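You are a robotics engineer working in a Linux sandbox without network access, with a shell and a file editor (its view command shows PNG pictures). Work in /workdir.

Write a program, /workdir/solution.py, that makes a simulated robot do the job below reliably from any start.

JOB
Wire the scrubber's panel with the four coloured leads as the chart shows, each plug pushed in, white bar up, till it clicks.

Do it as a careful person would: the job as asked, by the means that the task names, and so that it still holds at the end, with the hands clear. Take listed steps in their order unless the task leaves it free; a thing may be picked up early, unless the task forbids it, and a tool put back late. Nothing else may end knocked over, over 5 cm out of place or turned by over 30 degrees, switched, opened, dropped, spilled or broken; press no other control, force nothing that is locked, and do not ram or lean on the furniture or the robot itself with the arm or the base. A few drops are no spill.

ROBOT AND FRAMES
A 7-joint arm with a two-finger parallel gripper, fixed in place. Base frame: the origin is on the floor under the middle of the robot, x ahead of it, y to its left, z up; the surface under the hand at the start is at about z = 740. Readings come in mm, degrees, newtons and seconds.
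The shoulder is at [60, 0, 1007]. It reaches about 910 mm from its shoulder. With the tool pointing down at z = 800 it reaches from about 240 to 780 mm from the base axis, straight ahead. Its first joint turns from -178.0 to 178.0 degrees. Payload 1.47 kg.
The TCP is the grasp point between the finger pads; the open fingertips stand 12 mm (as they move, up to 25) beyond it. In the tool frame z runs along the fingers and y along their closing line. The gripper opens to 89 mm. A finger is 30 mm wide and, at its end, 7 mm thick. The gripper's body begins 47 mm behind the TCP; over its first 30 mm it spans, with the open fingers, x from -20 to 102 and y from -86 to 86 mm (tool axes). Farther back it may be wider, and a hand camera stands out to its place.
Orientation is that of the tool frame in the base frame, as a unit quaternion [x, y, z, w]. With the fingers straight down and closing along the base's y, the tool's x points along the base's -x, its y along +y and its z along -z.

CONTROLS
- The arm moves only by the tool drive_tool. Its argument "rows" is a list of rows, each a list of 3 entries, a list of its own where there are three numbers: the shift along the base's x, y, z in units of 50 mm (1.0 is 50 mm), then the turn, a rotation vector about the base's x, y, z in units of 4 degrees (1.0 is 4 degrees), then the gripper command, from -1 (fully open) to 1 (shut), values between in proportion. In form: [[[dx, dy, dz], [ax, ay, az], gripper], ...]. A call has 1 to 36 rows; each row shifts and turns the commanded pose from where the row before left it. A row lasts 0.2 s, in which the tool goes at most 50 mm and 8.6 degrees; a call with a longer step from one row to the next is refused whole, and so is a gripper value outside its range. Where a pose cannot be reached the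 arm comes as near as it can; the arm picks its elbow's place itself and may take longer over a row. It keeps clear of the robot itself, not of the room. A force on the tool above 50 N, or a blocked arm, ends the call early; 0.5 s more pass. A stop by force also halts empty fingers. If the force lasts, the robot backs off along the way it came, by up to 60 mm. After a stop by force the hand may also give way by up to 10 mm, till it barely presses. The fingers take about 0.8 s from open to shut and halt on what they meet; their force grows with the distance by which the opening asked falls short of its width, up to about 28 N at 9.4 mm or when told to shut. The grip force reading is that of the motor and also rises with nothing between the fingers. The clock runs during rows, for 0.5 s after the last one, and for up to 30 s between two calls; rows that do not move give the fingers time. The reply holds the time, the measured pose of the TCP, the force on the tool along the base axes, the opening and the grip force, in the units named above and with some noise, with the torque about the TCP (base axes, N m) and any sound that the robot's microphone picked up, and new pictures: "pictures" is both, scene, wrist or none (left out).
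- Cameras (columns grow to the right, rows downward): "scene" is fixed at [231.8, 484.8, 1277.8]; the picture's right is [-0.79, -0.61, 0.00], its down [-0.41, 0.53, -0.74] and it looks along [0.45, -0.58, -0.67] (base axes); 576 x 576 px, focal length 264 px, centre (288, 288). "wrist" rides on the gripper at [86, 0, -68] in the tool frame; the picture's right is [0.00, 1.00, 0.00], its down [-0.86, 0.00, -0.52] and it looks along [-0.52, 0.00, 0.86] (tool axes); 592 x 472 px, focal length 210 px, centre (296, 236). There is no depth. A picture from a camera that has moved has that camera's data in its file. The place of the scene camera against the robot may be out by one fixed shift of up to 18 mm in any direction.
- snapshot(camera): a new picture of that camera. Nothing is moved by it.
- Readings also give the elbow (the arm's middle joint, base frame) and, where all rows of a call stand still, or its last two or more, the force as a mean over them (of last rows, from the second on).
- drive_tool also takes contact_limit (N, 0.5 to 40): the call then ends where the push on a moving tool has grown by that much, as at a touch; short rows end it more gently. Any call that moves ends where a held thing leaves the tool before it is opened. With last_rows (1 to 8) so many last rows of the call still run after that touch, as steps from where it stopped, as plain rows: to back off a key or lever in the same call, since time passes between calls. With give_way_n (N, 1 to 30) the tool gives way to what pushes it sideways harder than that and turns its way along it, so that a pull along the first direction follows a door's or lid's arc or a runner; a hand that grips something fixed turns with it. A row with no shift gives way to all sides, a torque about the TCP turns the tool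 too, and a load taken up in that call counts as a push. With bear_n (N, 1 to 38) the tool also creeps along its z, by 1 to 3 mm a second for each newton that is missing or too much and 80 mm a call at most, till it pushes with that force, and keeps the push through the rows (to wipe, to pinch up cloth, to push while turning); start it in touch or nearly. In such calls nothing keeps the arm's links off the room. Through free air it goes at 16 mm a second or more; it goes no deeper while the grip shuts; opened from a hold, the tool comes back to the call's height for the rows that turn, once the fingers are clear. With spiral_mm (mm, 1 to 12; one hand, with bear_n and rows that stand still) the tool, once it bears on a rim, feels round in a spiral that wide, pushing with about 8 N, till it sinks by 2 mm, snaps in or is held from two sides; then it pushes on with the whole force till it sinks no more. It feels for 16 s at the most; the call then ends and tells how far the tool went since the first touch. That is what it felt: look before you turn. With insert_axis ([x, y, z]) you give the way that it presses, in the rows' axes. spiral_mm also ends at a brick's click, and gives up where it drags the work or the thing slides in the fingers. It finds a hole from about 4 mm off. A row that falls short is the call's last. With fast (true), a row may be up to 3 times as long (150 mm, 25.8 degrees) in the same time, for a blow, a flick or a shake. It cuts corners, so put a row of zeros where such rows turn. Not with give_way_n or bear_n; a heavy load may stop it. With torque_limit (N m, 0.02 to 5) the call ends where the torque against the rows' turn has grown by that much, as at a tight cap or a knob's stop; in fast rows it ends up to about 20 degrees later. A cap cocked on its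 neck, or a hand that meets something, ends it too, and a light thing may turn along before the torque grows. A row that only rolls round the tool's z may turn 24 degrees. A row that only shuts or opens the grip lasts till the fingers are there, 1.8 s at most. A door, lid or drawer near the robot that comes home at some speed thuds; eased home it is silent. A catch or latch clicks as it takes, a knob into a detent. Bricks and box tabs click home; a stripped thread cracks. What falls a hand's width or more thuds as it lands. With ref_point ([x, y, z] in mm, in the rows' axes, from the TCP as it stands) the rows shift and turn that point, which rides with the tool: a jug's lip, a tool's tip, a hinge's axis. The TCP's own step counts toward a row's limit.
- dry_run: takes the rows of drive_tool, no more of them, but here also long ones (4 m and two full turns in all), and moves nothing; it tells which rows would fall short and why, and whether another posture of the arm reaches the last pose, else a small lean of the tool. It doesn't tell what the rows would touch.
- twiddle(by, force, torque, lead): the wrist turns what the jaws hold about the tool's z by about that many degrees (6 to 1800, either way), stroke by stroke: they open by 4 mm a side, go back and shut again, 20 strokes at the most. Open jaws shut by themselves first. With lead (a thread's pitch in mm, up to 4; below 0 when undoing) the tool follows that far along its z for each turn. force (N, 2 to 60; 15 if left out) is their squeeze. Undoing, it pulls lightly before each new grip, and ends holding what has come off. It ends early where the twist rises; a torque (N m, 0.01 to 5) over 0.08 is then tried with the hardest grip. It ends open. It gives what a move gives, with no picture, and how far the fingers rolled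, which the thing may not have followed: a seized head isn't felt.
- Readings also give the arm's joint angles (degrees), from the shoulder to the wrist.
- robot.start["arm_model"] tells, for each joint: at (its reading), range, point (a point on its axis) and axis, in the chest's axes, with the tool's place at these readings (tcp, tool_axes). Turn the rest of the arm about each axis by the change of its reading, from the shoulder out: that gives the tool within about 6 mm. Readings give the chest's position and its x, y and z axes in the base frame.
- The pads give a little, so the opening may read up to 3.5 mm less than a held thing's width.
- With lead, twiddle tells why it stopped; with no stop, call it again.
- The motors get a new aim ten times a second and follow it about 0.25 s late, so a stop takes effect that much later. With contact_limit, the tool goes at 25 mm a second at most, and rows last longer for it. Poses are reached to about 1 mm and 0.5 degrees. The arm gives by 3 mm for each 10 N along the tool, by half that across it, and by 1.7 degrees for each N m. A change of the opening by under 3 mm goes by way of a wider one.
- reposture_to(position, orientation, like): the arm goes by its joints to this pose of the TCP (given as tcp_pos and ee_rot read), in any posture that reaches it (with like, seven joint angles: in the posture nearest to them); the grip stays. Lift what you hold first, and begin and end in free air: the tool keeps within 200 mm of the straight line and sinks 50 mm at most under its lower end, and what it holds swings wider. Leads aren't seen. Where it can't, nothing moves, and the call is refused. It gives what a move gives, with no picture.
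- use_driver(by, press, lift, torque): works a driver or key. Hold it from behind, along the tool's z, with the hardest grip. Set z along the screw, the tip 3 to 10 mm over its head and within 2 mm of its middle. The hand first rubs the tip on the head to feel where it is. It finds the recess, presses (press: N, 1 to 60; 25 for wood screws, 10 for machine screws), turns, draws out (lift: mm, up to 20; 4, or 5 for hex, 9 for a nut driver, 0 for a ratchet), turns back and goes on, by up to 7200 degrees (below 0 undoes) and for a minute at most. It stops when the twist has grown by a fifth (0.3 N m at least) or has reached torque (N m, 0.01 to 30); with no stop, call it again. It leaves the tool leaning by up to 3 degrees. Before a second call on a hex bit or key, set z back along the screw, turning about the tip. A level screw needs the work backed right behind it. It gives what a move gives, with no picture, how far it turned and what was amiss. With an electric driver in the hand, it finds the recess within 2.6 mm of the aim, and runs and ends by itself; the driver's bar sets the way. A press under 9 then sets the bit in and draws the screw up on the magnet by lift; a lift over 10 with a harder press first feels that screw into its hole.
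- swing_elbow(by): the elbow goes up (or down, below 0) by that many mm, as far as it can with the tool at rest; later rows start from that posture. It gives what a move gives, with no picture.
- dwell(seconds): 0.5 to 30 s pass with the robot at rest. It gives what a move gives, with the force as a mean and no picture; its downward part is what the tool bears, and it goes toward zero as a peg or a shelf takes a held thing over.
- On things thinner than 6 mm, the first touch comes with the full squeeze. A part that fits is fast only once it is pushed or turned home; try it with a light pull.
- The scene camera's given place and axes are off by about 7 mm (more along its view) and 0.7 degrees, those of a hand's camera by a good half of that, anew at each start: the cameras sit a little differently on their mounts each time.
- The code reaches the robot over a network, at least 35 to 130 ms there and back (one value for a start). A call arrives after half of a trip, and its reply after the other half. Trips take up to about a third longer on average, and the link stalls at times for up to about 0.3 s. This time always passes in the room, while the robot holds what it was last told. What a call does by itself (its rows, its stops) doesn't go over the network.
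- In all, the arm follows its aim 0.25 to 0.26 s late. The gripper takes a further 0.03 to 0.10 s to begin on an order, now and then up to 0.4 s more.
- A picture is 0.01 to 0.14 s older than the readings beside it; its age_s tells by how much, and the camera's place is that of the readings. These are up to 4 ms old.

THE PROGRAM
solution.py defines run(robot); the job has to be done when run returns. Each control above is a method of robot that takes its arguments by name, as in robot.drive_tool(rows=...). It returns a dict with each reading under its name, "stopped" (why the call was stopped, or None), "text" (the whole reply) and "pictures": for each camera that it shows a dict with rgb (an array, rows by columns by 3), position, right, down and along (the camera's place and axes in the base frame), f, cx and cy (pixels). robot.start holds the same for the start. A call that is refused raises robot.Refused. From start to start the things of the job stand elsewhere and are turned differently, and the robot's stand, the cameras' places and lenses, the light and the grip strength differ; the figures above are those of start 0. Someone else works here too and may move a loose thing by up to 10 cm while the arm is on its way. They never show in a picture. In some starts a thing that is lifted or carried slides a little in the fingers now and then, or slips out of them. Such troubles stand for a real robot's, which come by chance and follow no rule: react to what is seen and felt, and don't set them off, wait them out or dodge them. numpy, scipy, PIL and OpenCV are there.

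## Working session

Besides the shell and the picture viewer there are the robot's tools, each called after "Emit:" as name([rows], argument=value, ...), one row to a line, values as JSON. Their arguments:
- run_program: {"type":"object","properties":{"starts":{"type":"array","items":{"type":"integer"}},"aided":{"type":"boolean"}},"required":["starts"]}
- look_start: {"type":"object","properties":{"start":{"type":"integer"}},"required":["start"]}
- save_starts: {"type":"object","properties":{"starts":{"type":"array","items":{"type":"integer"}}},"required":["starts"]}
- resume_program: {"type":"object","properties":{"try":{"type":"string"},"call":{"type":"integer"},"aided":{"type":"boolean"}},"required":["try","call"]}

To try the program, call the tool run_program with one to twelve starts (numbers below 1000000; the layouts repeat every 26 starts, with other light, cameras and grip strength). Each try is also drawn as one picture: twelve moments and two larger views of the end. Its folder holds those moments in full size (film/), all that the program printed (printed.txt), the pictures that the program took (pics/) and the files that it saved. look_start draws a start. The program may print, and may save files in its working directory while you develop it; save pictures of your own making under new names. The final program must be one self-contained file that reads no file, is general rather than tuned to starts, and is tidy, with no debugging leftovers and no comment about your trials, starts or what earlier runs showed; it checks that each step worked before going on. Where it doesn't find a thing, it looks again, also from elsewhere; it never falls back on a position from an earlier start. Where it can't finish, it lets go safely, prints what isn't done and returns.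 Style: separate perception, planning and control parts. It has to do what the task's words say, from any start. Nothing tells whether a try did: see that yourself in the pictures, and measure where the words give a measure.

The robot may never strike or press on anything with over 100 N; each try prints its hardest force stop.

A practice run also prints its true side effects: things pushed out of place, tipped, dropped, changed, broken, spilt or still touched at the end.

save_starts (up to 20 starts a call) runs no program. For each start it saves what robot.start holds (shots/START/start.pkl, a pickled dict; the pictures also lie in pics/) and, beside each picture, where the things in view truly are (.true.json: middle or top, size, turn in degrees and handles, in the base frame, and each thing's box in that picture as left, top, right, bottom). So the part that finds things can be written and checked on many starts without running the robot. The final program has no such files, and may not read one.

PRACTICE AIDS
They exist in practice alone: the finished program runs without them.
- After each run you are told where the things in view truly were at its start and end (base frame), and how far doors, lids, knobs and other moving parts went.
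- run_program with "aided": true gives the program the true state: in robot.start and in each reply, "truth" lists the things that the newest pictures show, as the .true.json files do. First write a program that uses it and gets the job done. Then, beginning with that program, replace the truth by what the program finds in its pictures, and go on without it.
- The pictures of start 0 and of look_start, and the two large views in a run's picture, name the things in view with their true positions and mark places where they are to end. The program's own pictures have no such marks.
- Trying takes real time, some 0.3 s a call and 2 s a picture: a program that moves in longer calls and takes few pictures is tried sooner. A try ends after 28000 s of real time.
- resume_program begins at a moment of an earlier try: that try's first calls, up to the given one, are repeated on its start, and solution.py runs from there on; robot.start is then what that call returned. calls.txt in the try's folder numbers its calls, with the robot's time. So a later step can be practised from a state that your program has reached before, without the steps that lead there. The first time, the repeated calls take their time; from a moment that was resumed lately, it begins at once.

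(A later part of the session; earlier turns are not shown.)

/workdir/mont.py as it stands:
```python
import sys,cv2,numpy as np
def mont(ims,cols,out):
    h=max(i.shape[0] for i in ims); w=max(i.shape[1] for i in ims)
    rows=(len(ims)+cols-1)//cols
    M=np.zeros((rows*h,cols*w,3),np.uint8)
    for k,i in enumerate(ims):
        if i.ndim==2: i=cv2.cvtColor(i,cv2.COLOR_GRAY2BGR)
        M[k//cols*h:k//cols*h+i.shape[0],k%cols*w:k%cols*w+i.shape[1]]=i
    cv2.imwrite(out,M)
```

Emit:
run_program(starts=[4,13,21,24])

```text
start 4: the program ran to its end; ended at 798 s after 424 calls; force stops 0; side effects: none; picture: runs/009_start4/film.png
truly, at the start (base frame, mm): red lead middle [451.0, 167.0, 745.0]; red plug middle [425.0, 290.0, 748.0], turned -48.0 degrees; red plug middle [527.0, 269.0, 748.0], turned -114.0 degrees; blue lead middle [359.0, 333.0, 743.0]; blue plug middle [424.0, 432.0, 748.0], turned 40.0 degrees; blue plug middle [491.0, 353.0, 748.0], turned 13.0 degrees; yellow lead middle [523.0, -54.0, 742.0]; yellow plug middle [578.0, 60.0, 748.0], turned -166.0 degrees; yellow plug middle [645.0, -20.0, 748.0], turned -140.0 degrees; green lead middle [503.0, 102.0, 745.0]; green plug middle [573.0, 207.0, 749.0], turned -150.0 degrees; green plug middle [630.0, 118.0, 748.0], turned -168.0 degrees
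truly, at the end (base frame, mm): red lead middle [436.0, 300.0, 764.0]; red plug middle [405.0, 461.0, 780.0], turned -48.0 degrees; red plug middle [592.0, 273.0, 780.0], turned -116.0 degrees; blue lead middle [473.0, 245.0, 761.0]; blue plug middle [475.0, 389.0, 781.0], turned -138.0 degrees; blue plug middle [627.0, 238.0, 779.0], turned 29.0 degrees; yellow lead middle [584.0, 148.0, 760.0]; yellow plug middle [557.0, 309.0, 780.0], turned -29.0 degrees; yellow plug middle [744.0, 122.0, 780.0], turned 176.0 degrees; green lead middle [662.0, 59.0, 761.0]; green plug middle [663.0, 203.0, 780.0], turned 12.0 degrees; green plug middle [815.0, 51.0, 780.0], turned -47.0 degrees
the tool changed by as much as was asked; the commanded po [-5.1, -1.5, 1.6]
   pushed [-2.4  0.5  0.3] snap 1 fingers -0.5
      socket 2 [-0.9  0.1 -0.1] 0.9 match 0.89 2
      socket 3 [-0.8  0.3  0. ] -0.1 match 0.9 2
      socket 4 [-1.5 -0.1 -0.2] 4.2 match 0.91 2
      socket 6 [-0.9  0.1  0.1] 0.2 match 0.87 2
      socket 7 [-0.9 -0.   0.2] -0.2 match 0.93 1
SURVEY 15 views 83 to 85 t 719.3 seated [0, 1, 2, 3, 4, 6, 7] clicked [0, 1, 2, 3, 4, 6, 7]
   plug green [-165.7  -78.6    8. ] yaw 17.9 pitch -1.2 roll 3.1 match 0.88
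      option green 5 regret 0.0 cover 49.2 4.0
      remedy green 5 ('drag', 'cable', 7.0)
STEP drag green cable -> None side 1 gap 22.0 cost 2.5/14.2 hand [-205.  -91.   25.] [18.  0.  0.] to [-248. -105.   26.] t 719.3
      t 732.1 heard None stop stopped in row 15: the force on the tool changed by as much as was asked; the commanded po [-0.3, -0.1, 0.7]
   down [-0.8  0.5  0.1]
   gap 4.0 28.1 held [ 41.5   0.  -17.5]
      socket 2 [-1.2  0.1 -0.1] 0.9 match 0.89 2
      socket 3 [-1.   0.2  0. ] -0.3 match 0.9 2
      socket 4 [-2.1 -0.1 -0.1] 4.2 match 0.92 2
      socket 6 [-1.3  0.3  0.1] 0.1 match 0.87 2
      socket 7 [-1.1  0.   0.1] -0.4 match 0.93 1
SURVEY 16 views 86 to 88 t 747.5 seated [0, 1, 2, 3, 4, 6, 7] clicked [0, 1, 2, 3, 4, 6, 7]
   plug green [-221.5  -74.1    8.2] yaw 43.6 pitch -1.2 roll 2.0 match 0.87
      option green 5 regret 0.0 cover 0.0 0.0
STEP insert green body -> 5 side 1 gap 36.0 cost 0.0/0.0 hand [-225.  -78.   26.] [44.  0.  0.] to [-39. -75.  59.] t 747.5
   close green [-221.3  -74.1    8.2] yaw 44.0 pitch -1.2 roll 2.0 match 0.88
   down [-1.7 -0.6 -0.1]
   gap 22.1 27.8 held [  5.4   0.  -19. ]
   in hand: off [ 3.3 -1.2 -2.1] farther 0.2 pitch -0.5
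   at [-0.  -0.2 -0.5] held [  5.8  -1.2 -18.5]
      t 781.1 heard snap stop stopped in row 16: the force on the tool changed by as much as was asked; the commanded po [-0.7, 0.0, 0.1]
   pushed [-1.   0.4  0.6] snap 1 fingers -3.8
      socket 0 [-0.8 -0.1 -0.1] 1.2 match 0.89 2
      socket 1 [-1.  -0.4 -0.1] 2.4 match 0.9 1
      socket 2 [-1.2 -0.2 -0.1] 0.5 match 0.89 2
      socket 3 [-0.9  0.2  0.5] -0.5 match 0.91 2
      socket 4 [-1.4  0.1 -0.2] 3.8 match 0.92 2
      socket 5 [-1.1  0.1  0.1] 0.4 match 0.92 2
      socket 6 [-0.8  0.2  0. ] 0.6 match 0.88 1
      socket 7 [-0.8 -0.1  0.1] 0.2 match 0.91 2
SURVEY 17 views 91 to 95 t 798.1 seated [0, 1, 2, 3, 4, 5, 6, 7] clicked [0, 1, 2, 3, 4, 5, 6, 7]
All eight plugs are home.

start 13: the program ran to its end; ended at 1286 s after 707 calls; force stops 0; side effects: none; picture: runs/009_start13/film.png
truly, at the start (base frame, mm): red lead middle [411.0, 180.0, 745.0]; red plug middle [433.0, 302.0, 748.0], turned -93.0 degrees; red plug middle [521.0, 246.0, 748.0], turned 66.0 degrees; blue lead middle [201.0, 336.0, 743.0]; blue plug middle [175.0, 460.0, 748.0], turned -101.0 degrees; blue plug middle [277.0, 437.0, 748.0], turned -98.0 degrees; yellow lead middle [691.0, 29.0, 743.0]; yellow plug middle [677.0, 155.0, 748.0], turned -113.0 degrees; yellow plug middle [776.0, 122.0, 748.0], turned -126.0 degrees; green lead middle [422.0, 175.0, 743.0]; green plug middle [494.0, 299.0, 748.0], turned 81.0 degrees; green plug middle [545.0, 166.0, 748.0], turned -161.0 degrees
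truly, at the end (base frame, mm): red lead middle [332.0, 399.0, 761.0]; blue lead middle [378.0, 343.0, 759.0]; blue plug middle [521.0, 344.0, 780.0], turned 138.0 degrees; yellow lead middle [474.0, 254.0, 764.0]; yellow plug middle [451.0, 415.0, 780.0], turned -60.0 degrees; yellow plug middle [636.0, 228.0, 780.0], turned -130.0 degrees; green lead middle [558.0, 160.0, 758.0]; green plug middle [556.0, 308.0, 778.0], turned 44.0 degrees; green plug middle [709.0, 157.0, 780.0], turned -36.0 degrees
] 5.7 match 0.93 2
      socket 6 [-1.5 -0.   0.2] -0.5 match 0.86 2
SURVEY 27 views 167 to 169 t 1186.3 seated [0, 1, 2, 4, 5, 6, 7] clicked [0, 1, 2, 4, 5, 6, 7]
   plug red [ -58.  -100.3   35.2] yaw -86.1 pitch 0.4 roll -157.5 match 0.72
      option red 3 regret 0.0 cover 0.0 None
      remedy red 3 ('drag', 'body', 28.2)
STEP drag red body -> None side 1 gap 36.0 cost 2.4/26.9 hand [ -61. -106.   56.] [94.  0. -8.] to [-155.  -60.   57.] t 1186.3
   close red [ -58.1 -100.4   35.1] yaw -85.5 pitch 0.7 roll -157.5 match 0.69
   down [-0.2  0.7 -0.1]
   gap 23.8 27.6 held [  4.8   0.  -20.9]
      socket 1 [-0.7  0.6  0.2] 0.6 match 0.91 1
      socket 2 [-0.7  0.1 -0.2] 1.3 match 0.88 2
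      socket 4 [-0.5 -0.2 -0. ] 1.5 match 0.91 1
      socket 5 [-2.   0.2 -0.2] 4.9 match 0.93 2
      socket 6 [-1.5  1.6  0.4] 4.4 match 0.83 2
SURVEY 28 views 171 to 173 t 1221.7 seated [0, 1, 2, 4, 5, 6, 7] clicked [0, 1, 2, 4, 5, 6, 7]
   plug red [-132.3  -51.7    8.2] yaw -79.5 pitch -1.9 roll 3.4 match 0.86
      option red 3 regret 0.0 cover 0.0 14.6
      remedy red 3 ('lay', 'body', 12.2)
STEP insert red body -> 3 side -1 gap 27.0 cost 14.1/14.6 hand [-134.  -43.   33.] [-79.  -8.   0.] to [-43.  25.  65.] t 1221.7
   wind wrist -1 was 1
   close red [-132.3  -51.7    8.2] yaw -79.5 pitch -1.9 roll 3.4 match 0.83
   down [ 0.   0.3 -0.2]
   gap 21.9 27.9 held [  5.7   0.  -25.5]
   in hand: off [0.5 1.8 1.3] farther -4.2 pitch 2.1
   at [-0.6  0.3  0.2] held [  3.6   1.8 -21.6]
      t 1262.7 heard None stop stopped in row 10: the force on the tool changed by as much as was asked; the commanded po [-1.6, -1.2, 0.2]
   pushed [-15.1   0.2  -0.5] snap 0 fingers -15.3
   in hand: off [ 2.2 -0.1 -2.2] farther -0.5 pitch 2.1
   at [0.2 0.2 2.5] held [  3.7   1.8 -21.5]
      t 1269.3 heard snap stop stopped in row 14: the force on the tool changed by as much as was asked; the commanded po [-2.0, -3.1, 1.7]
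   pushed [-5.1  0.1  3.5] snap 1 fingers -5.4
      socket 0 [-2.6 -1.1  0. ] 3.7 match 0.87 2
      socket 1 [-0.3 -0.2 -0. ] 1.8 match 0.9 1
      socket 2 [-1.3 -0.2  0.1] -0.7 match 0.88 2
      socket 3 [-1.2  0.   0.3] 0.9 match 0.91 2
      socket 4 [-1.2  0.   0.5] 0.2 match 0.91 2
      socket 5 [-2.3 -0.1 -0.3] 5.7 match 0.93 2
      socket 6 [-2.2  1.7  0.1] -3.5 match 0.8 2
      socket 7 [-1.1  0.1  0.1] 0.2 match 0.93 1
SURVEY 29 views 177 to 181 t 1286.4 seated [0, 1, 2, 3, 4, 5, 6, 7] clicked [0, 1, 2, 3, 4, 5, 6, 7]
All eight plugs are home.

start 21: the program ran to its end; ended at 1539 s after 878 calls; force stops 0; side effects: none; picture: runs/009_start21/film.png
truly, at the start (base frame, mm): red lead middle [390.0, 220.0, 743.0]; red plug middle [466.0, 321.0, 748.0], turned -148.0 degrees; red plug middle [516.0, 230.0, 748.0], turned -147.0 degrees; blue lead middle [314.0, 354.0, 743.0]; blue plug middle [351.0, 475.0, 748.0], turned -131.0 degrees; blue plug middle [429.0, 407.0, 748.0], turned -126.0 degrees; yellow lead middle [844.0, -92.0, 743.0]; yellow plug middle [808.0, 29.0, 748.0], turned -103.0 degrees; yellow plug middle [911.0, 15.0, 748.0], turned -99.0 degrees; green lead middle [544.0, 110.0, 743.0]; green plug middle [590.0, 228.0, 748.0], turned -134.0 degrees; green plug middle [663.0, 153.0, 748.0], turned -138.0 degrees
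truly, at the end (base frame, mm): red lead middle [432.0, 300.0, 758.0]; red plug middle [405.0, 461.0, 780.0], turned -73.0 degrees; red plug middle [592.0, 273.0, 779.0], turned 43.0 degrees; blue lead middle [485.0, 244.0, 774.0]; blue plug middle [627.0, 238.0, 780.0], turned 131.0 degrees; blue plug middle [475.0, 390.0, 781.0], turned -130.0 degrees; yellow lead middle [583.0, 148.0, 760.0]; yellow plug middle [556.0, 309.0, 779.0], turned 52.0 degrees; yellow plug middle [744.0, 121.0, 780.0], turned 70.0 degrees; green lead middle [665.0, 54.0, 760.0]; green plug middle [663.0, 203.0, 780.0], turned 96.0 degrees; green plug middle [814.0, 51.0, 780.0], turned -153.0 degrees
[0.3 1.5 0.4]
   gap 21.9 27.0 held [  6.4   0.  -17.1]
   in hand: off [ 3.4 -0.2 -4.5] farther 1.9 pitch 4.4
   at [-0.   0.1 -0.3] held [  5.8  -0.5 -17.9]
      t 1443.8 heard snap stop stopped in row 16: the force on the tool changed by as much as was asked; the commanded po [-0.8, -0.8, 0.1]
   pushed [-0.8  0.  -0.4] snap 1 fingers -3.5
      socket 5 [-1.2  0.   0. ] 0.7 match 0.95 1
      socket 7 [-1.2  0.1  0. ] -0.7 match 0.92 2
SURVEY 29 views 196 to 198 t 1456.0 seated [0, 1, 2, 3, 4, 5, 7] clicked [0, 1, 2, 3, 4, 5, 7]
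   plug yellow [-119.  -187.7    7.9] yaw -61.0 pitch -1.8 roll 2.9 match 0.88
      option yellow 6 regret 0.0 cover 0.0 16.6
      remedy yellow 6 ('lay', 'body', 10.1)
STEP lay yellow body -> None side 1 gap 31.0 cost 8.3/16.0 hand [-112. -201.   26.] [119.   0.   0.] to [ -60. -170.   29.] t 1456.0
   close yellow [-118.9 -187.4    7.9] yaw -62.4 pitch -1.8 roll 2.9 match 0.83
   down [ 0.9  0.7 -0.4]
   gap 22.0 26.6 held [ 14.8   0.  -18.2]
      socket 3 [-1.1  0.1 -0.1] 1.7 match 0.93 1
      socket 4 [-0.5  0.5  0.1] -0.4 match 0.91 2
      socket 5 [-0.8  0.2  0.1] 0.7 match 0.92 2
      socket 7 [-0.7  0.1  0.2] -0.7 match 0.92 2
SURVEY 30 views 200 to 202 t 1497.0 seated [0, 1, 2, 3, 4, 5, 7] clicked [0, 1, 2, 3, 4, 5, 7]
   plug yellow [ -71.3 -159.5    8.2] yaw -44.8 pitch -1.7 roll 1.7 match 0.87
      option yellow 6 regret 0.0 cover 0.0 0.0
STEP insert yellow body -> 6 side 1 gap 36.0 cost 0.0/0.0 hand [ -75. -156.   26.] [-45.   0.   0.] to [ -39. -190.   59.] t 1497.0
   close yellow [ -71.6 -159.8    8.2] yaw -45.4 pitch -1.8 roll 1.7 match 0.83
   down [ 0.1  0.4 -0.3]
   gap 22.1 27.1 held [  5.5   0.  -18.1]
   in hand: off [ 2.5 -0.  -2.9] farther 0.2 pitch -0.6
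   at [-0.5  0.1 -0.1] held [  5.3  -0.2 -18.4]
      t 1522.7 heard snap stop stopped in row 17: the force on the tool changed by as much as was asked; the commanded po [-0.1, -0.1, -0.5]
   pushed [-0.1  0.4 -0.3] snap 1 fingers -2.4
      socket 0 [-0.5  0.1 -0.1] 1.2 match 0.9 2
      socket 1 [-0.2  0.3 -0. ] 0.8 match 0.89 1
      socket 2 [-1.4 -0.3 -0.3] 2.4 match 0.9 2
      socket 3 [-1.5  0.2 -0.2] 2.1 match 0.92 2
      socket 4 [-1.1  0.1  0.4] -0.2 match 0.92 2
      socket 5 [-1.1 -0.1  0. ] 0.5 match 0.93 2
      socket 6 [-1.1  0.   0. ] 0.4 match 0.89 1
      socket 7 [-1.3  0.3  0.3] -1.1 match 0.91 2
SURVEY 31 views 205 to 209 t 1539.4 seated [0, 1, 2, 3, 4, 5, 6, 7] clicked [0, 1, 2, 3, 4, 5, 6, 7]
All eight plugs are home.

start 24: the program ran to its end; ended at 696 s after 389 calls; force stops 0; side effects: none; picture: runs/009_start24/film.png
truly, at the start (base frame, mm): red lead middle [412.0, -18.0, 743.0]; red plug middle [537.0, -2.0, 748.0], turned 154.0 degrees; red plug middle [506.0, -102.0, 748.0], turned 166.0 degrees; blue lead middle [329.0, 42.0, 745.0]; blue plug middle [404.0, 143.0, 748.0], turned -131.0 degrees; blue plug middle [455.0, 52.0, 748.0], turned -149.0 degrees; yellow lead middle [334.0, -325.0, 745.0]; yellow plug middle [428.0, -241.0, 748.0], turned -59.0 degrees; yellow plug middle [459.0, -340.0, 748.0], turned -162.0 degrees; green lead middle [406.0, -330.0, 743.0]; green plug middle [515.0, -265.0, 748.0], turned -172.0 degrees; green plug middle [525.0, -369.0, 748.0], turned 152.0 degrees
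truly, at the end (base frame, mm): red lead middle [469.0, 7.0, 759.0]; red plug middle [562.0, 140.0, 780.0], turned -139.0 degrees; red plug middle [562.0, -125.0, 780.0], turned 63.0 degrees; blue lead middle [458.0, -69.0, 762.0]; blue plug middle [562.0, 40.0, 780.0], turned -74.0 degrees; blue plug middle [562.0, -175.0, 780.0], turned 61.0 degrees; yellow lead middle [466.0, -207.0, 764.0]; yellow plug middle [562.0, -75.0, 780.0], turned 24.0 degrees; yellow plug middle [562.0, -340.0, 780.0], turned 93.0 degrees; green lead middle [458.0, -332.0, 760.0]; green plug middle [562.0, -225.0, 780.0], turned -127.0 degrees; green plug middle [562.0, -440.0, 781.0], turned -172.0 degrees
t 3 [-1.  -0.1  0.2] 0.3 match 0.93 2
      socket 5 [-1.2 -0.4  0.2] 0.1 match 0.93 2
      socket 6 [-0.9  0.   0.2] 0.1 match 0.9 2
      socket 7 [-1.   0.   0.6] -2.8 match 0.93 2
SURVEY 10 views 86 to 92 t 585.5 seated [0, 2, 3, 5, 6, 7] clicked [0, 2, 3, 5, 6, 7]
   plug blue [-209.5  290.2   12.3] yaw 30.9 pitch -2.4 roll 8.3 match 0.90
   plug blue [-152.6  272.6    8.2] yaw 50.3 pitch -0.1 roll 1.8 match 0.86
      option blue 1 regret 29.0 cover 0.0 0.0
      option blue 4 regret 0.0 cover 0.0 0.0
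STEP insert blue body -> 4 side 1 gap 36.0 cost 0.0/0.0 hand [-156.  268.   26.] [50.  0.  0.] to [-39. -25.  59.] t 585.5
   close blue [-152.1  272.5    8.2] yaw 50.4 pitch -0.1 roll 1.8 match 0.88
   down [1.2 0.7 0.6]
   gap 21.7 22.1 held [  5.5   0.  -18.1]
   in hand: off [ 2.6  0.3 -2.2] farther -0.2 pitch -3.6
   at [ 0.2  0.2 -0. ] held [  5.6   0.3 -18. ]
      t 632.7 heard snap stop stopped in row 17: the force on the tool changed by as much as was asked; the commanded po [-0.6, 0.9, 0.4]
   pushed [0.1 0.2 0.3] snap 1 fingers -2.3
      socket 0 [-0.5 -0.4 -0. ] 0.8 match 0.9 2
      socket 2 [-0.8 -0.3  0.3] -0.4 match 0.9 2
      socket 3 [-0.6 -0.5  0.3] 0.3 match 0.93 1
SURVEY 11 views 95 to 97 t 644.3 seated [0, 2, 3, 4, 5, 6, 7] clicked [0, 2, 3, 4, 5, 6, 7]
   plug blue [-190.   229.2    9. ] yaw 80.5 pitch -1.3 roll 3.0 match 0.89
      option blue 1 regret 0.0 cover 0.0 0.0
STEP insert blue body -> 1 side 1 gap 36.0 cost 0.0/0.0 hand [-191.  224.   26.] [81.  0.  0.] to [-39. 190.  58.] t 644.3
   close blue [-189.9  228.7    9. ] yaw 81.0 pitch -1.3 roll 3.0 match 0.89
   down [ 0.8  0.6 -0.5]
   gap 22.1 22.1 held [  4.7   0.  -17.2]
   in hand: off [ 2.9  0.1 -4.3] farther 1.4 pitch -4.0
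   at [ 0.6  0.4 -0.4] held [  4.    0.1 -18. ]
      t 678.0 heard snap stop stopped in row 16: the force on the tool changed by as much as was asked; the commanded po [-1.1, -0.9, 0.3]
   pushed [-0.3 -0.1 -0.1] snap 1 fingers -1.3
      socket 0 [-0.6 -0.1  0. ] 0.5 match 0.91 2
      socket 1 [-0.4 -0.1 -0. ] 2.4 match 0.92 1
      socket 2 [-0.8 -0.5  0. ] -0.5 match 0.9 2
      socket 3 [-0.8 -0.1  0.4] 0.1 match 0.93 2
      socket 4 [-0.8 -0.1  0.4] 0.2 match 0.92 2
      socket 5 [-1.  -0.3  0.2] -0.1 match 0.92 2
      socket 6 [-0.7  0.   0. ] 0.9 match 0.9 1
      socket 7 [-0.6 -0.4  0.3] -2.2 match 0.92 2
SURVEY 12 views 100 to 104 t 695.5 seated [0, 1, 2, 3, 4, 5, 6, 7] clicked [0, 1, 2, 3, 4, 5, 6, 7]
All eight plugs are home.
```

```bash
cd /workdir; for r in 4 13 21 24; do echo "=== $r"; grep -E "^(panel|STEP|Setb|No pic|wiring|Cannot)|pop|slip|left" runs/009_start$r/printed.txt | cut -c1-190; done
```

```text
=== 4
panel rough [626.4 272.  740. ] 44.94169744538981 0.6694972156701692
panel rough [620.  268.5 740. ] 44.890271290044005 0.8059479798702204
panel [619.53 263.69 739.85] 44.99 mount [-0.59 -0.72  2.74] [ 0.49 -0.26  0.13] agreement 0.97
wiring ('red', 'blue', 'yellow', 'red', 'blue', 'green', 'yellow', 'green')
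STEP insert red body -> 0 side 1 gap 36.0 cost 0.0/0.5 hand [-124.  152.   26.] [34.  0.  0.] to [-38. 290.  59.] t 48.1
STEP insert yellow body -> 6 side 1 gap 36.0 cost 0.0/0.0 hand [-189. -219.   26.] [-5.  0.  0.] to [ -38. -190.   59.] t 120.3
STEP insert blue body -> 4 side 1 gap 36.0 cost 0.0/0.1 hand [-35. 153.  27.] [-5.  0.  0.] to [-37. -25.  58.] t 178.5
STEP insert blue body -> 1 side 1 gap 36.0 cost 1.4/1.5 hand [-47. 193.  29.] [ 40. -14.   0.] to [-43. 190.  62.] t 236.6
STEP insert green body -> 7 side 1 gap 36.0 cost 2.0/2.0 hand [-111.  -82.   30.] [-38. -20.   0.] to [ -46. -290.   63.] t 289.8
STEP lay yellow body -> None side -1 gap 36.0 cost 3.4/12.8 hand [-101.  -91.   26.] [-144.    0.    0.] to [-60. 105.  27.] t 341.9
Setback with a yellow plug: the arm was stopped: stopped in row 12: the force on the tool changed by as much as was asked; the commanded pose now lies on the row's line, as far along as the 
STEP insert yellow body -> 2 side 1 gap 36.0 cost 0.0/4.1 hand [-112.  -99.   26.] [36.  0.  0.] to [-38.  75.  59.] t 405.1
STEP drag red cable -> None side -1 gap 22.0 cost 8.4/33.9 hand [-141.   75.   30.] [-59.   0.   0.] to [-233.  125.   32.] t 459.1
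Setback with a red plug: the arm was stopped: stopped in row 4: the force on the tool changed by as much as was asked; the commanded pose now lies on the row's line, as far along as the tool
      t 495.8 heard pop stop None [-0.4, 0.4, 0.3]
STEP insert red body -> 3 side -1 gap 36.0 cost 0.0/3.8 hand [-110.   97.   26.] [-4.  0.  0.] to [-39.  25.  59.] t 501.8
STEP drag green cable -> None side 1 gap 22.0 cost 5.0/16.6 hand [-186.  -66.   28.] [77.  0.  0.] to [-210. -168.   28.] t 545.8
STEP insert blue body -> 4 side 1 gap 27.0 cost 10.8/10.9 hand [-129.  -46.   33.] [-54.  -8.  -0.] to [-42. -25.  65.] t 587.1
Setback with a blue plug: something is under the fingers
STEP press green body -> 7 side 1 gap 31.0 cost 3.0/3.0 hand [ -28. -290.   61.] [  0. -20.   0.] to [] t 611.0
STEP insert blue body -> 4 side 1 gap 27.0 cost 8.4/8.4 hand [-128.  -45.   28.] [-53.  -8.   0.] to [-42. -25.  61.] t 635.4
Setback with a blue plug: something is under the fingers
STEP insert blue body -> 4 side 1 gap 31.0 cost 4.7/4.7 hand [-124.  -46.   26.] [-52.   0.   0.] to [-39. -25.  59.] t 657.2
Setback with a blue plug: something is under the fingers
STEP insert blue body -> 4 side 1 gap 31.0 cost 3.9/3.9 hand [-127.  -41.   29.] [-52. -14.   0.] to [-44. -25.  62.] t 680.0
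STEP drag green cable -> None side 1 gap 22.0 cost 2.5/14.2 hand [-205.  -91.   25.] [18.  0.  0.] to [-248. -105.   26.] t 719.3
STEP insert green body -> 5 side 1 gap 36.0 cost 0.0/0.0 hand [-225.  -78.   26.] [44.  0.  0.] to [-39. -75.  59.] t 747.5
=== 13
panel rough [512. 375. 740.] 44.97646512996606 0.7095189314940764
panel rough [511.6 370.1 740. ] 44.80406567544994 0.7749656623877371
panel [511.81 372.71 739.74] 45.03 mount [ 0.81  2.24 -0.41] [ 0.37 -0.25  0.41] agreement 0.97
wiring ('red', 'blue', 'yellow', 'red', 'blue', 'green', 'yellow', 'green')
STEP insert red body -> 0 side -1 gap 36.0 cost 0.0/0.0 hand [-111.    7.   26.] [9. 0. 0.] to [-38. 290.  59.] t 47.2
STEP insert green body -> 7 side 1 gap 36.0 cost 0.0/6.4 hand [-126. -166.   26.] [-20.   0.   0.] to [ -38. -290.   59.] t 117.5
STEP insert green body -> 5 side 1 gap 36.0 cost 0.8/6.1 hand [-91.  15.  26.] [58.  0.  0.] to [-38. -75.  59.] t 187.4
STEP insert blue body -> 1 side 1 gap 36.0 cost 0.0/13.9 hand [-181.  299.   28.] [34.  0.  0.] to [-38. 190.  58.] t 279.9
STEP drag blue cable -> None side 1 gap 22.0 cost 5.0/17.1 hand [-127.  124.   25.] [19.  0.  0.] to [-227.   90.   26.] t 344.5
STEP insert blue body -> 4 side -1 gap 36.0 cost 0.0/0.5 hand [-162.   91.   26.] [-38.   0.   0.] to [-38. -25.  59.] t 399.4
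STEP drag yellow cable -> None side 1 gap 22.0 cost 4.5/17.9 hand [-117. -307.   25.] [22.  0.  0.] to [-200. -243.   26.] t 472.0
STEP insert yellow body -> 2 side 1 gap 36.0 cost 0.0/0.0 hand [-122. -209.   26.] [23.  0.  0.] to [-38.  75.  59.] t 529.9
STEP insert yellow body -> 6 side 1 gap 36.0 cost 0.0/0.0 hand [ -74. -184.   27.] [-42.   0.   0.] to [ -39. -190.   58.] t 597.5
No picture from there: out of reach
STEP drag red body -> None side 1 gap 36.0 cost 8.0/29.9 hand [ -50. -113.   53.] [93.  0.  0.] to [-117.  -79.   54.] t 722.0
Setback with a red plug: the plug is no longer where it was
STEP insert red body -> 3 side -1 gap 27.0 cost 4.3/4.8 hand [-59. -85.  64.] [-87.   0.   0.] to [-36.  25.  59.] t 745.8
Setback with a red plug: the fingers did not close on the plug's body alone
STEP drag red body -> None side 1 gap 30.0 cost 5.5/26.1 hand [ -61. -100.   63.] [91.  0.  0.] to [-127.  -64.   64.] t 781.6
Setback with a red plug: the plug is no longer where it was
STEP drag red body -> None side 1 gap 31.0 cost 1.6/23.3 hand [-56. -97.  61.] [115.   0.   0.] to [ -37. -138.   62.] t 816.6
Setback with a red plug: the plug is no longer where it was
STEP drag red body -> None side 1 gap 36.0 cost 4.0/25.2 hand [ -55. -107.   52.] [96.  0.  0.] to [-151.  -64.   53.] t 846.1
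Setback with a red plug: the plug is no longer where it was
STEP roll red boot -> None side 1 gap 16.0 cost 0.0/14.1 hand [ -57. -118.   62.] [92.  0.  8.] to [ -72. -119.   57.] t 873.8
Setback with a red plug: the plug is no longer where it was
STEP drag red body -> None side 1 gap 31.0 cost 1.0/21.1 hand [-59. -96.  63.] [94.  0.  0.] to [-67.   8.  64.] t 898.4
Setback with a red plug: the fingers did not close on the plug's body alone
STEP insert red body -> 3 side -1 gap 27.0 cost 5.0/5.5 hand [-60. -82.  65.] [-85.  -8.   0.] to [-38.  25.  61.] t 930.1
Setback with a red plug: the fingers did not close on the plug's body alone
STEP drag red body -> None side 1 gap 30.0 cost 0.8/23.4 hand [-60. -98.  58.] [94. -8.  0.] to [ -57. -142.   59.] t 965.8
Setback with a red plug: the arm was stopped: stopped in row 5: the force on the tool changed by as much as was asked; the commanded pose now lies on the row's line, as far along as the tool
STEP drag red body -> None side 1 gap 36.0 cost 1.8/24.6 hand [ -58. -105.   59.] [96.  0.  0.] to [-154.  -63.   60.] t 1006.8
Setback with a red plug: the fingers did not close on the plug's body alone
STEP drag red body -> None side 1 gap 36.0 cost 2.4/24.6 hand [ -62. -105.   58.] [95.  0. -8.] to [-157.  -61.   59.] t 1037.5
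Setback with a red plug: the fingers did not close on the plug's body alone
STEP drag red body -> None side 1 gap 36.0 cost 0.0/22.7 hand [ -58. -106.   53.] [94.  0.  0.] to [-152.  -59.   54.] t 1067.9
Setback with a red plug: the fingers did not close on the plug's body alone
STEP drag red body -> None side 1 gap 36.0 cost 1.5/23.6 hand [ -58. -110.   54.] [94.  0.  0.] to [-152.  -63.   55.] t 1097.2
Setback with a red plug: the fingers did not close on the plug's body alone
STEP drag red body -> None side 1 gap 36.0 cost 0.0/24.6 hand [ -58. -106.   54.] [94.  0.  0.] to [-100.  -43.   55.] t 1127.4
Setback with a red plug: the fingers did not close on the plug's body alone
STEP drag red body -> None side 1 gap 36.0 cost 1.8/26.8 hand [ -57. -106.   59.] [95.  0.  0.] to [-153.  -61.   60.] t 1156.3
Setback with a red plug: the fingers did not close on the plug's body alone
STEP drag red body -> None side 1 gap 36.0 cost 2.4/26.9 hand [ -61. -106.   56.] [94.  0. -8.] to [-155.  -60.   57.] t 1186.3
STEP insert red body -> 3 side -1 gap 27.0 cost 14.1/14.6 hand [-134.  -43.   33.] [-79.  -8.   0.] to [-43.  25.  65.] t 1221.7
=== 21
panel rough [610.1 272.2 740. ] 44.99248518536163 0.7613176733027278
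panel rough [612.3 264.5 740. ] 44.91818511601877 0.8224679222054954
panel [618.02 263.59 740.03] 45.02 mount [-6.52  1.93  0.73] [-0.22 -0.09  0.2 ] agreement 0.99
wiring ('red', 'blue', 'yellow', 'red', 'blue', 'green', 'yellow', 'green')
STEP insert red body -> 0 side -1 gap 36.0 cost 0.0/0.0 hand [-74. 149.  26.] [-15.   0.   0.] to [-39. 290.  59.] t 42.6
Setback with a red plug: the plug would not go in
STEP insert green body -> 5 side 1 gap 36.0 cost 0.0/0.5 hand [-52.  -6.  26.] [0. 0. 0.] to [-38. -75.  59.] t 152.5
STEP insert red body -> 3 side 1 gap 36.0 cost 0.0/0.0 hand [-101.   60.   26.] [-21.   0.   0.] to [-39.  25.  59.] t 214.5
STEP insert red body -> 0 side 1 gap 36.0 cost 0.0/0.0 hand [-65. 145.  26.] [11.  0.  0.] to [-39. 290.  59.] t 286.0
STEP insert blue body -> 4 side 1 gap 36.0 cost 2.3/2.3 hand [-45. 234.  29.] [  5. -14.  -0.] to [-44. -25.  62.] t 348.4
Setback with a blue plug: the plug would not go in
STEP insert blue body -> 4 side -1 gap 36.0 cost 0.0/2.5 hand [-55. 185.  27.] [-37.   0.   0.] to [-40. -25.  58.] t 458.6
Setback with a blue plug: the plug would not go in
STEP insert blue body -> 4 side -1 gap 36.0 cost 0.8/2.3 hand [-58. 187.  28.] [-37.  -8.   0.] to [-43. -25.  59.] t 582.2
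STEP insert blue body -> 1 side 1 gap 36.0 cost 7.3/7.8 hand [-104.   76.   34.] [85.  0.  0.] to [-43. 190.  56.] t 652.1
STEP insert yellow body -> 2 side 1 gap 36.0 cost 3.2/4.6 hand [ -43. -303.   32.] [39. -8. -8.] to [-41.  75.  64.] t 717.2
Setback with a yellow plug: out of reach
STEP insert yellow body -> 2 side 1 gap 36.0 cost 2.4/4.7 hand [ -40. -301.   30.] [38.  0. -8.] to [-38.  75.  62.] t 748.6
Setback with a yellow plug: out of reach
STEP insert yellow body -> 2 side 1 gap 36.0 cost 3.8/4.7 hand [ -45. -304.   33.] [ 40. -14.  -8.] to [-44.  75.  65.] t 779.0
Setback with a yellow plug: out of reach
STEP insert yellow body -> 2 side 1 gap 36.0 cost 4.4/5.1 hand [ -46. -305.   33.] [ 41. -20.  -9.] to [-46.  75.  66.] t 809.3
Setback with a yellow plug: out of reach
STEP insert yellow body -> 2 side 1 gap 36.0 cost 5.3/5.3 hand [ -45. -300.   34.] [ 40.  -8. -15.] to [-42.  75.  67.] t 838.7
Setback with a yellow plug: out of reach
STEP insert yellow body -> 2 side 1 gap 31.0 cost 5.5/5.5 hand [ -42. -299.   31.] [ 38.   0. -15.] to [-38.  75.  64.] t 869.3
Setback with a yellow plug: out of reach
STEP insert yellow body -> 2 side 1 gap 36.0 cost 5.9/5.9 hand [ -47. -301.   35.] [ 42. -14. -15.] to [-44.  75.  68.] t 898.6
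Setback with a yellow plug: out of reach
STEP insert yellow body -> 2 side 1 gap 36.0 cost 6.5/6.5 hand [ -48. -303.   36.] [ 44. -19. -16.] to [-46.  75.  69.] t 929.0
Setback with a yellow plug: out of reach
STEP insert yellow body -> 2 side 1 gap 36.0 cost 3.2/8.6 hand [ -43. -303.   32.] [39. -8. -8.] to [-41.  75.  65.] t 961.4
Setback with a yellow plug: out of reach
STEP insert yellow body -> 2 side 1 gap 36.0 cost 2.4/8.7 hand [ -40. -301.   30.] [38.  0. -8.] to [-38.  75.  62.] t 993.5
Setback with a yellow plug: out of reach
STEP insert yellow body -> 2 side 1 gap 36.0 cost 6.0/6.0 hand [ -46. -301.   32.] [ 38.   0. -15.] to [-43.  75.  65.] t 1025.8
Setback with a yellow plug: out of reach
STEP insert yellow body -> 2 side 1 gap 36.0 cost 3.8/8.8 hand [ -45. -305.   33.] [ 40. -14.  -8.] to [-44.  75.  65.] t 1055.8
Setback with a yellow plug: out of reach
STEP insert yellow body -> 2 side 1 gap 36.0 cost 4.4/9.2 hand [ -46. -306.   33.] [ 41. -20.  -9.] to [-46.  75.  66.] t 1087.9
Setback with a yellow plug: out of reach
STEP insert yellow body -> 2 side 1 gap 36.0 cost 5.3/9.3 hand [ -45. -300.   34.] [ 40.  -8. -15.] to [-42.  75.  67.] t 1118.8
Setback with a yellow plug: out of reach
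STEP insert yellow body -> 2 side 1 gap 31.0 cost 5.5/9.5 hand [ -42. -299.   31.] [ 38.   0. -15.] to [-38.  75.  65.] t 1148.9
Setback with a yellow plug: out of reach
STEP insert yellow body -> 2 side 1 gap 36.0 cost 5.9/9.9 hand [ -47. -302.   35.] [ 42. -14. -15.] to [-44.  75.  68.] t 1180.5
Setback with a yellow plug: out of reach
STEP insert yellow body -> 2 side 1 gap 36.0 cost 6.5/10.5 hand [ -49. -303.   36.] [ 44. -19. -16.] to [-46.  75.  69.] t 1211.9
Setback with a yellow plug: out of reach
STEP insert green body -> 7 side 1 gap 36.0 cost 2.0/10.8 hand [ -62. -118.   30.] [ 22. -20.   0.] to [ -46. -290.   62.] t 1243.9
STEP drag yellow cable -> None side 1 gap 22.0 cost 7.9/19.6 hand [ -68. -323.   28.] [ 39.   0. -10.] to [-138. -295.   29.] t 1306.3
STEP drag yellow cable -> None side 1 gap 22.0 cost 6.2/19.1 hand [-150. -317.   25.] [50.  0.  0.] to [-253. -299.   26.] t 1351.8
STEP insert yellow body -> 2 side 1 gap 36.0 cost 0.0/0.0 hand [-217. -250.   26.] [62.  0.  0.] to [-39.  75.  58.] t 1396.6
STEP lay yellow body -> None side 1 gap 31.0 cost 8.3/16.0 hand [-112. -201.   26.] [119.   0.   0.] to [ -60. -170.   29.] t 1456.0
STEP insert yellow body -> 6 side 1 gap 36.0 cost 0.0/0.0 hand [ -75. -156.   26.] [-45.   0.   0.] to [ -39. -190.   59.] t 1497.0
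=== 24
panel rough [ 579.5 -159.2  740. ] 0.12644799587057173 0.6897980695077749
panel rough [ 575.4 -151.3  740. ] 0.24191171681141746 0.8434215629600348
panel [ 573.51 -149.92  740.49] -0.01 mount [0.26 1.1  0.  ] [0.52 0.1  0.18] agreement 1.0
wiring ('red', 'blue', 'yellow', 'red', 'blue', 'green', 'yellow', 'green')
STEP insert red body -> 0 side -1 gap 36.0 cost 0.0/0.4 hand [-43. 149.  26.] [-17.   0.   0.] to [-38. 290.  59.] t 43.9
STEP insert red body -> 3 side -1 gap 36.0 cost 0.0/0.0 hand [-70.  55.  26.] [-41.   0.   0.] to [-39.  25.  59.] t 142.5
STEP insert yellow body -> 2 side 1 gap 36.0 cost 0.0/0.5 hand [-152.  -92.   26.] [18.  0.  0.] to [-39.  75.  58.] t 231.9
STEP insert green body -> 5 side 1 gap 36.0 cost 0.0/0.0 hand [ -65. -116.   26.] [7. 0. 0.] to [-38. -75.  59.] t 341.5
STEP insert green body -> 7 side 1 gap 36.0 cost 0.0/0.0 hand [ -53. -216.   26.] [-11.   0.   0.] to [ -38. -290.   59.] t 404.4
STEP insert yellow body -> 6 side 1 gap 36.0 cost 0.0/0.0 hand [ -89. -147.   27.] [-39.   0.   0.] to [ -41. -190.   57.] t 469.4
STEP drag blue cable -> None side 1 gap 22.0 cost 4.3/17.5 hand [-220.  272.   25.] [20.  0.  0.] to [-262.  256.   26.] t 535.4
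STEP insert blue body -> 4 side 1 gap 36.0 cost 0.0/0.0 hand [-156.  268.   26.] [50.  0.  0.] to [-39. -25.  59.] t 585.5
STEP insert blue body -> 1 side 1 gap 36.0 cost 0.0/0.0 hand [-191.  224.   26.] [81.  0.  0.] to [-39. 190.  58.] t 644.3
```

```bash
cd /workdir && grep -vE "socket [0-9]|option|   plug " runs/009_start21/printed.txt | sed 's/stopped in row/row/; s/the force on the tool changed by as much as was asked; the commanded po/F/' | sed -n 5,125p | cut -c1-170
```

```text
SURVEY 0 views 6 to 11 t 42.6 seated [] clicked []
STEP insert red body -> 0 side -1 gap 36.0 cost 0.0/0.0 hand [-74. 149.  26.] [-15.   0.   0.] to [-39. 290.  59.] t 42.6
   close red [-68.7 147.7   8.4] yaw -14.9 pitch -0.0 roll 3.0 match 0.89
   down [ 0.7  0.4 -0.4]
   gap 21.8 26.6 held [  4.9   0.  -17.6]
   in hand: off [ 3.4  0.1 -3.6] farther 1.3 pitch -1.3
   at [ 0.3 -0.2 -0.4] held [  4.7  -0.2 -17.8]
   pushed [-9.7 -3.3 -0.4] snap 0 fingers -11.1
   in hand: off [ 3.1  0.2 -3.3] farther 0.9 pitch -1.6
   at [0.5 0.2 2.3] held [  4.6  -0.3 -18. ]
      t 97.8 heard None stop row 16: F [-1.0, -1.6, 0.2]
   pushed [-10.3  -3.9   2.8] snap 0 fingers -11.5
   in hand: off [ 3.1 -0.1 -3.2] farther 0.8 pitch -1.0
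   at [-0.4 -0.3 -2.6] held [  4.5  -0.6 -18.1]
   pushed [-10.3  -4.7  -3.3] snap 0 fingers -11.3
   in hand: off [ 3.3  0.4 -2.7] farther 0.6 pitch -1.2
   at [ 0.3  2.4 -0.4] held [  4.7  -0.4 -17.9]
   pushed [-9.9 -2.8  0.3] snap 0 fingers -11.2
   in hand: off [ 2.8  0.2 -2.9] farther 0.4 pitch -2.2
   at [-0.4 -2.1 -0.2] held [  4.6  -0.3 -18. ]
      t 118.5 heard None stop row 15: F [-0.9, -0.9, -0.2]
   pushed [-10.2  -4.9  -0.2] snap 0 fingers -11.5
Setback with a red plug: the plug would not go in
SURVEY 1 views 18 to 23 t 152.5 seated [] clicked []
STEP insert green body -> 5 side 1 gap 36.0 cost 0.0/0.5 hand [-52.  -6.  26.] [0. 0. 0.] to [-38. -75.  59.] t 152.5
   wind wrist 1 was -1
   close green [-46.7  -5.9   8. ] yaw 0.2 pitch 0.3 roll 1.7 match 0.89
   down [-0.9  0.5 -0. ]
   gap 22.3 26.9 held [  6.4   0.  -18.6]
   in hand: off [ 4.1  0.1 -3.4] farther 1.6 pitch -0.3
   at [0.5 0.5 0.3] held [  6.7  -0.2 -18.4]
      t 192.8 heard snap stop row 16: F [-0.5, -0.3, -0.4]
   pushed [-0.1  0.   0.2] snap 1 fingers -3.4
SURVEY 2 views 26 to 31 t 214.5 seated [5] clicked [5]
STEP insert red body -> 3 side 1 gap 36.0 cost 0.0/0.0 hand [-101.   60.   26.] [-21.   0.   0.] to [-39.  25.  59.] t 214.5
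   close red [-96.   57.9   7.9] yaw -21.2 pitch -0.1 roll 4.0 match 0.87
   down [-0.1 -0.8 -0.3]
   gap 22.1 26.9 held [  5.3   0.  -17.6]
   in hand: off [ 4.2  0.3 -5.3] farther 3.0 pitch 4.3
   at [-0.4  0.4  0. ] held [  6.8   0.1 -20.3]
      t 247.9 heard None stop row 12: F [-1.3, -0.4, -1.0]
   pushed [-8.4 -0.5 -0.5] snap 0 fingers -11.5
   in hand: off [ 2.3 -0.1 -2.1] farther -0.5 pitch 4.9
   at [-0.1 -0.1  1.9] held [  6.9  -0.1 -20.3]
      t 257.4 heard None stop row 12: F [-0.5, -0.6, -0.3]
   pushed [-8.7 -0.7  2.2] snap 0 fingers -12.0
   in hand: off [ 1.8  0.2 -1.8] farther -1.2 pitch 5.1
   at [ 0.5  0.  -2.7] held [  6.8  -0.  -20.3]
      t 264.9 heard snap stop row 17: F [-0.5, -1.0, -0.1]
   pushed [ 1.   0.3 -2.5] snap 1 fingers -2.1
SURVEY 3 views 36 to 41 t 286.0 seated [3, 5] clicked [3, 5]
STEP insert red body -> 0 side 1 gap 36.0 cost 0.0/0.0 hand [-65. 145.  26.] [11.  0.  0.] to [-39. 290.  59.] t 286.0
   close red [-59.9 146.4   8.5] yaw 11.4 pitch -0.1 roll 2.5 match 0.89
   down [-0.7  0.1 -0.2]
   gap 22.0 27.1 held [  6.1   0.  -17.7]
   in hand: off [ 5.   0.1 -4.1] farther 2.8 pitch 0.5
   at [-0.7 -0.2  0.1] held [  6.4  -0.2 -17.4]
      t 321.0 heard None stop row 11: F [-1.3, -1.4, -1.0]
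   pushed [-10.1   0.7  -0.6] snap 0 fingers -13.1
   in hand: off [ 4.3  0.2 -4.3] farther 2.4 pitch -0.4
   at [ 0.2 -0.5  2.9] held [  6.2  -0.4 -17.6]
      t 328.3 heard snap stop row 16: F [-1.9, 0.2, -2.3]
   pushed [-0.3  0.1  1. ] snap 1 fingers -3.2
SURVEY 4 views 45 to 50 t 348.4 seated [0, 3, 5] clicked [0, 3, 5]
STEP insert blue body -> 4 side 1 gap 36.0 cost 2.3/2.3 hand [-45. 234.  29.] [  5. -14.  -0.] to [-44. -25.  62.] t 348.4
   close blue [-34.1 234.7   8.6] yaw 5.3 pitch 1.4 roll 4.6 match 0.82
   down [ 0.2  1.4 -0.3]
   gap 22.0 26.6 held [  6.    0.  -23.5]
   in hand: off [-0.9 -0.1  2. ] farther -5.6 pitch 4.5
   at [ 0.5 -0.1 -0. ] held [  2.6  -0.3 -19. ]
      t 393.8 heard None stop row 10: F [-2.0, -1.4, -0.1]
   pushed [-15.2  -0.5  -1. ] snap 0 fingers -13.8
   in hand: off [ 2.3 -0.1 -2.4] farther -0.2 pitch 4.0
   at [ 0.2 -0.3  3. ] held [  2.5  -0.6 -19.1]
      t 399.6 heard None stop row 9: Fs [-2.6, -1.4, -0.2]
   pushed [-15.   -1.2   2.2] snap 0 fingers -13.6
   in hand: off [ 2.7  0.  -2.7] farther 0.2 pitch 5.0
   at [ 0.  -0.4 -2.3] held [  2.5  -0.8 -19.1]
      t 407.5 heard None stop row 9: Fs [-2.7, -1.7, 0.9]
   pushed [-15.1  -1.4  -1.5] snap 0 fingers -13.8
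   in hand: off [ 2.3  0.6 -2.2] farther -0.3 pitch 3.4
   at [-0.2  2.4 -0.5] held [  2.5  -0.4 -19.1]
      t 414.4 heard None stop row 10: F [-0.5, -2.4, -0.3]
   pushed [-15.2   1.5  -0.4] snap 0 fingers -13.8
   in hand: off [ 2.5  0.  -2.6] farther 0.0 pitch 4.4
   at [-0.3 -2.3  0.1] held [  2.5  -0.5 -19.1]
      t 420.3 heard None stop row 9: Fs [-1.7, -2.7, -0.6]
   pushed [-15.5  -3.7  -0.6] snap 0 fingers -14.1
Setback with a blue plug: the plug would not go in
SURVEY 5 views 57 to 62 t 458.6 seated [0, 3, 5] clicked [0, 3, 5]
STEP insert blue body -> 4 side -1 gap 36.0 cost 0.0/2.5 hand [-55. 185.  27.] [-37.   0.   0.] to [-40. -25.  58.] t 458.6
   wind wrist -1 was 1
   close blue [-51.2 181.7   9.4] yaw -37.3 pitch -3.6 roll -1.1 match 0.83
   down [0.2 0.3 1.6]
   gap 22.3 26.6 held [  5.1   0.  -17. ]
   in hand: off [ 2.6 -0.5 -2.6] farther 0.0 pitch 0.6
   at [-0.5  0.4 -0.2] held [  5.   -0.7 -17.2]
      t 512.9 heard None stop row 12: F [-1.0, -1.2, 0.3]
   pushed [-10.3  -0.   -1.3] snap 0 fingers -12.0
   in hand: off [ 2.   0.3 -1.7] farther -1.0 pitch -0.3
   at [-0.4 -0.1  3. ] held [  5.1  -0.5 -17.1]
      t 519.6 heard None stop row 12: F [-0.1, -0.5, -1.8]
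   pushed [-9.9 -0.2  1.4] snap 0 fingers -11.6
   in hand: off [ 1.7  0.4 -1.8] farther -1.1 pitch 0.1
   at [ 0.4  0.  -2.4] held [  5.   -0.2 -17.2]
      t 528.2 heard None stop row 11: F [-1.1, -1.9, -0.8]
   pushed [-10.3  -0.6  -2. ] snap 0 fingers -11.9
   in hand: off [ 2.2  0.1 -2. ] farther -0.6 pitch 0.0
   at [ 0.3  2.6 -0.3] held [  5.   -0.3 -17.1]
      t 536.6 heard None stop row 11: F [-2.1, -1.7, -0.5]
   pushed [-10.2   1.8  -2. ] snap 0 fingers -11.9
   in hand: off [ 2.3 -0.  -2.5] farther -0.2 pitch 0.4
   at [ 1.2 -2.4  0.4] held [  4.8  -0.5 -17.3]
      t 546.2 heard None stop row 11: F [-0.5, -0.2, -0.8]
   pushed [-10.   -2.4  -0.6] snap 0 fingers -11.6
Setback with a blue plug: the plug would not go in
SURVEY 6 views 69 to 74 t 582.2 seated [0, 3, 5] clicked [0, 3, 5]
STEP insert blue body -> 4 side -1 gap 36.0 cost 0.8/2.3 hand [-58. 187.  28.] [-37.  -8.   0.] to [-43. -25.  59.] t 582.2
   close blue [-50.7 180.9   9. ] yaw -37.3 pitch -4.8 roll 0.7 match 0.81
   down [-0.5  1.9  0.3]
   gap 22.0 26.9 held [  5.6   0.  -20.1]
```

```bash
cd /workdir && cat > vs.py <<'E'
import sys,cv2,glob
from mont import mont
# vs.py run cols [crop] view-indexes
run=sys.argv[1]; cols=int(sys.argv[2]); ids=sys.argv[3:]; crop=ids[0]=='c'; ids=ids[crop:]
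L=sorted(glob.glob(f'runs/{run}/pics/*_wrist.png'),key=lambda p:int(p.split('/')[-1].split('_')[0]))[1:]
ims=[]
for i in ids:
    im=cv2.imread(L[int(i)])[::-1,::-1].copy()
    if crop: im=cv2.resize(im[110:260,211:381],None,fx=3,fy=3,interpolation=cv2.INTER_CUBIC)
    cv2.putText(im,i+' '+L[int(i)].split('/')[-1][:3],(5,20),0,0.7,(0,255,255),2); ims.append(im)
mont(ims,cols,'v/a.png')
E
ls runs/009_start21; python3 vs.py 009_start21 3 c 13 14 25 52 64 65; grep -vE "socket [0-9]|option|   plug " runs/009_start21/printed.txt | sed -n 126,135p | cut -c1-150
```

```text
calls.txt
dev.pkl
film
film.png
pics
printed.txt
solution.py
   in hand: off [-0.6 -0.3  1.7] farther -5.2 pitch 4.0
   at [-0.1 -0.3 -0.1] held [  2.4  -0.5 -16. ]
      t 620.2 heard None stop stopped in row 10: the force on the tool changed by as much as was asked; the commanded po [-0.8, -1.3, -0.1]
   pushed [-14.3  -0.8   0.3] snap 0 fingers -12.2
   in hand: off [ 3.3  0.1 -3. ] farther 0.9 pitch 2.8
   at [-0.5 -0.5  2.7] held [  2.5  -0.6 -15.9]
      t 629.8 heard snap stop stopped in row 14: the force on the tool changed by as much as was asked; the commanded po [-0.6, -1.1, -0.2]
   pushed [-4.4 -0.1  3.7] snap 1 fingers -2.3
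SURVEY 7 views 78 to 83 t 652.1 seated [0, 3, 4, 5] clicked [0, 3, 4, 5]
STEP insert blue body -> 1 side 1 gap 36.0 cost 7.3/7.8 hand [-104.   76.   34.] [85.  0.  0.] to [-43. 190.  56.] t 652.1
```

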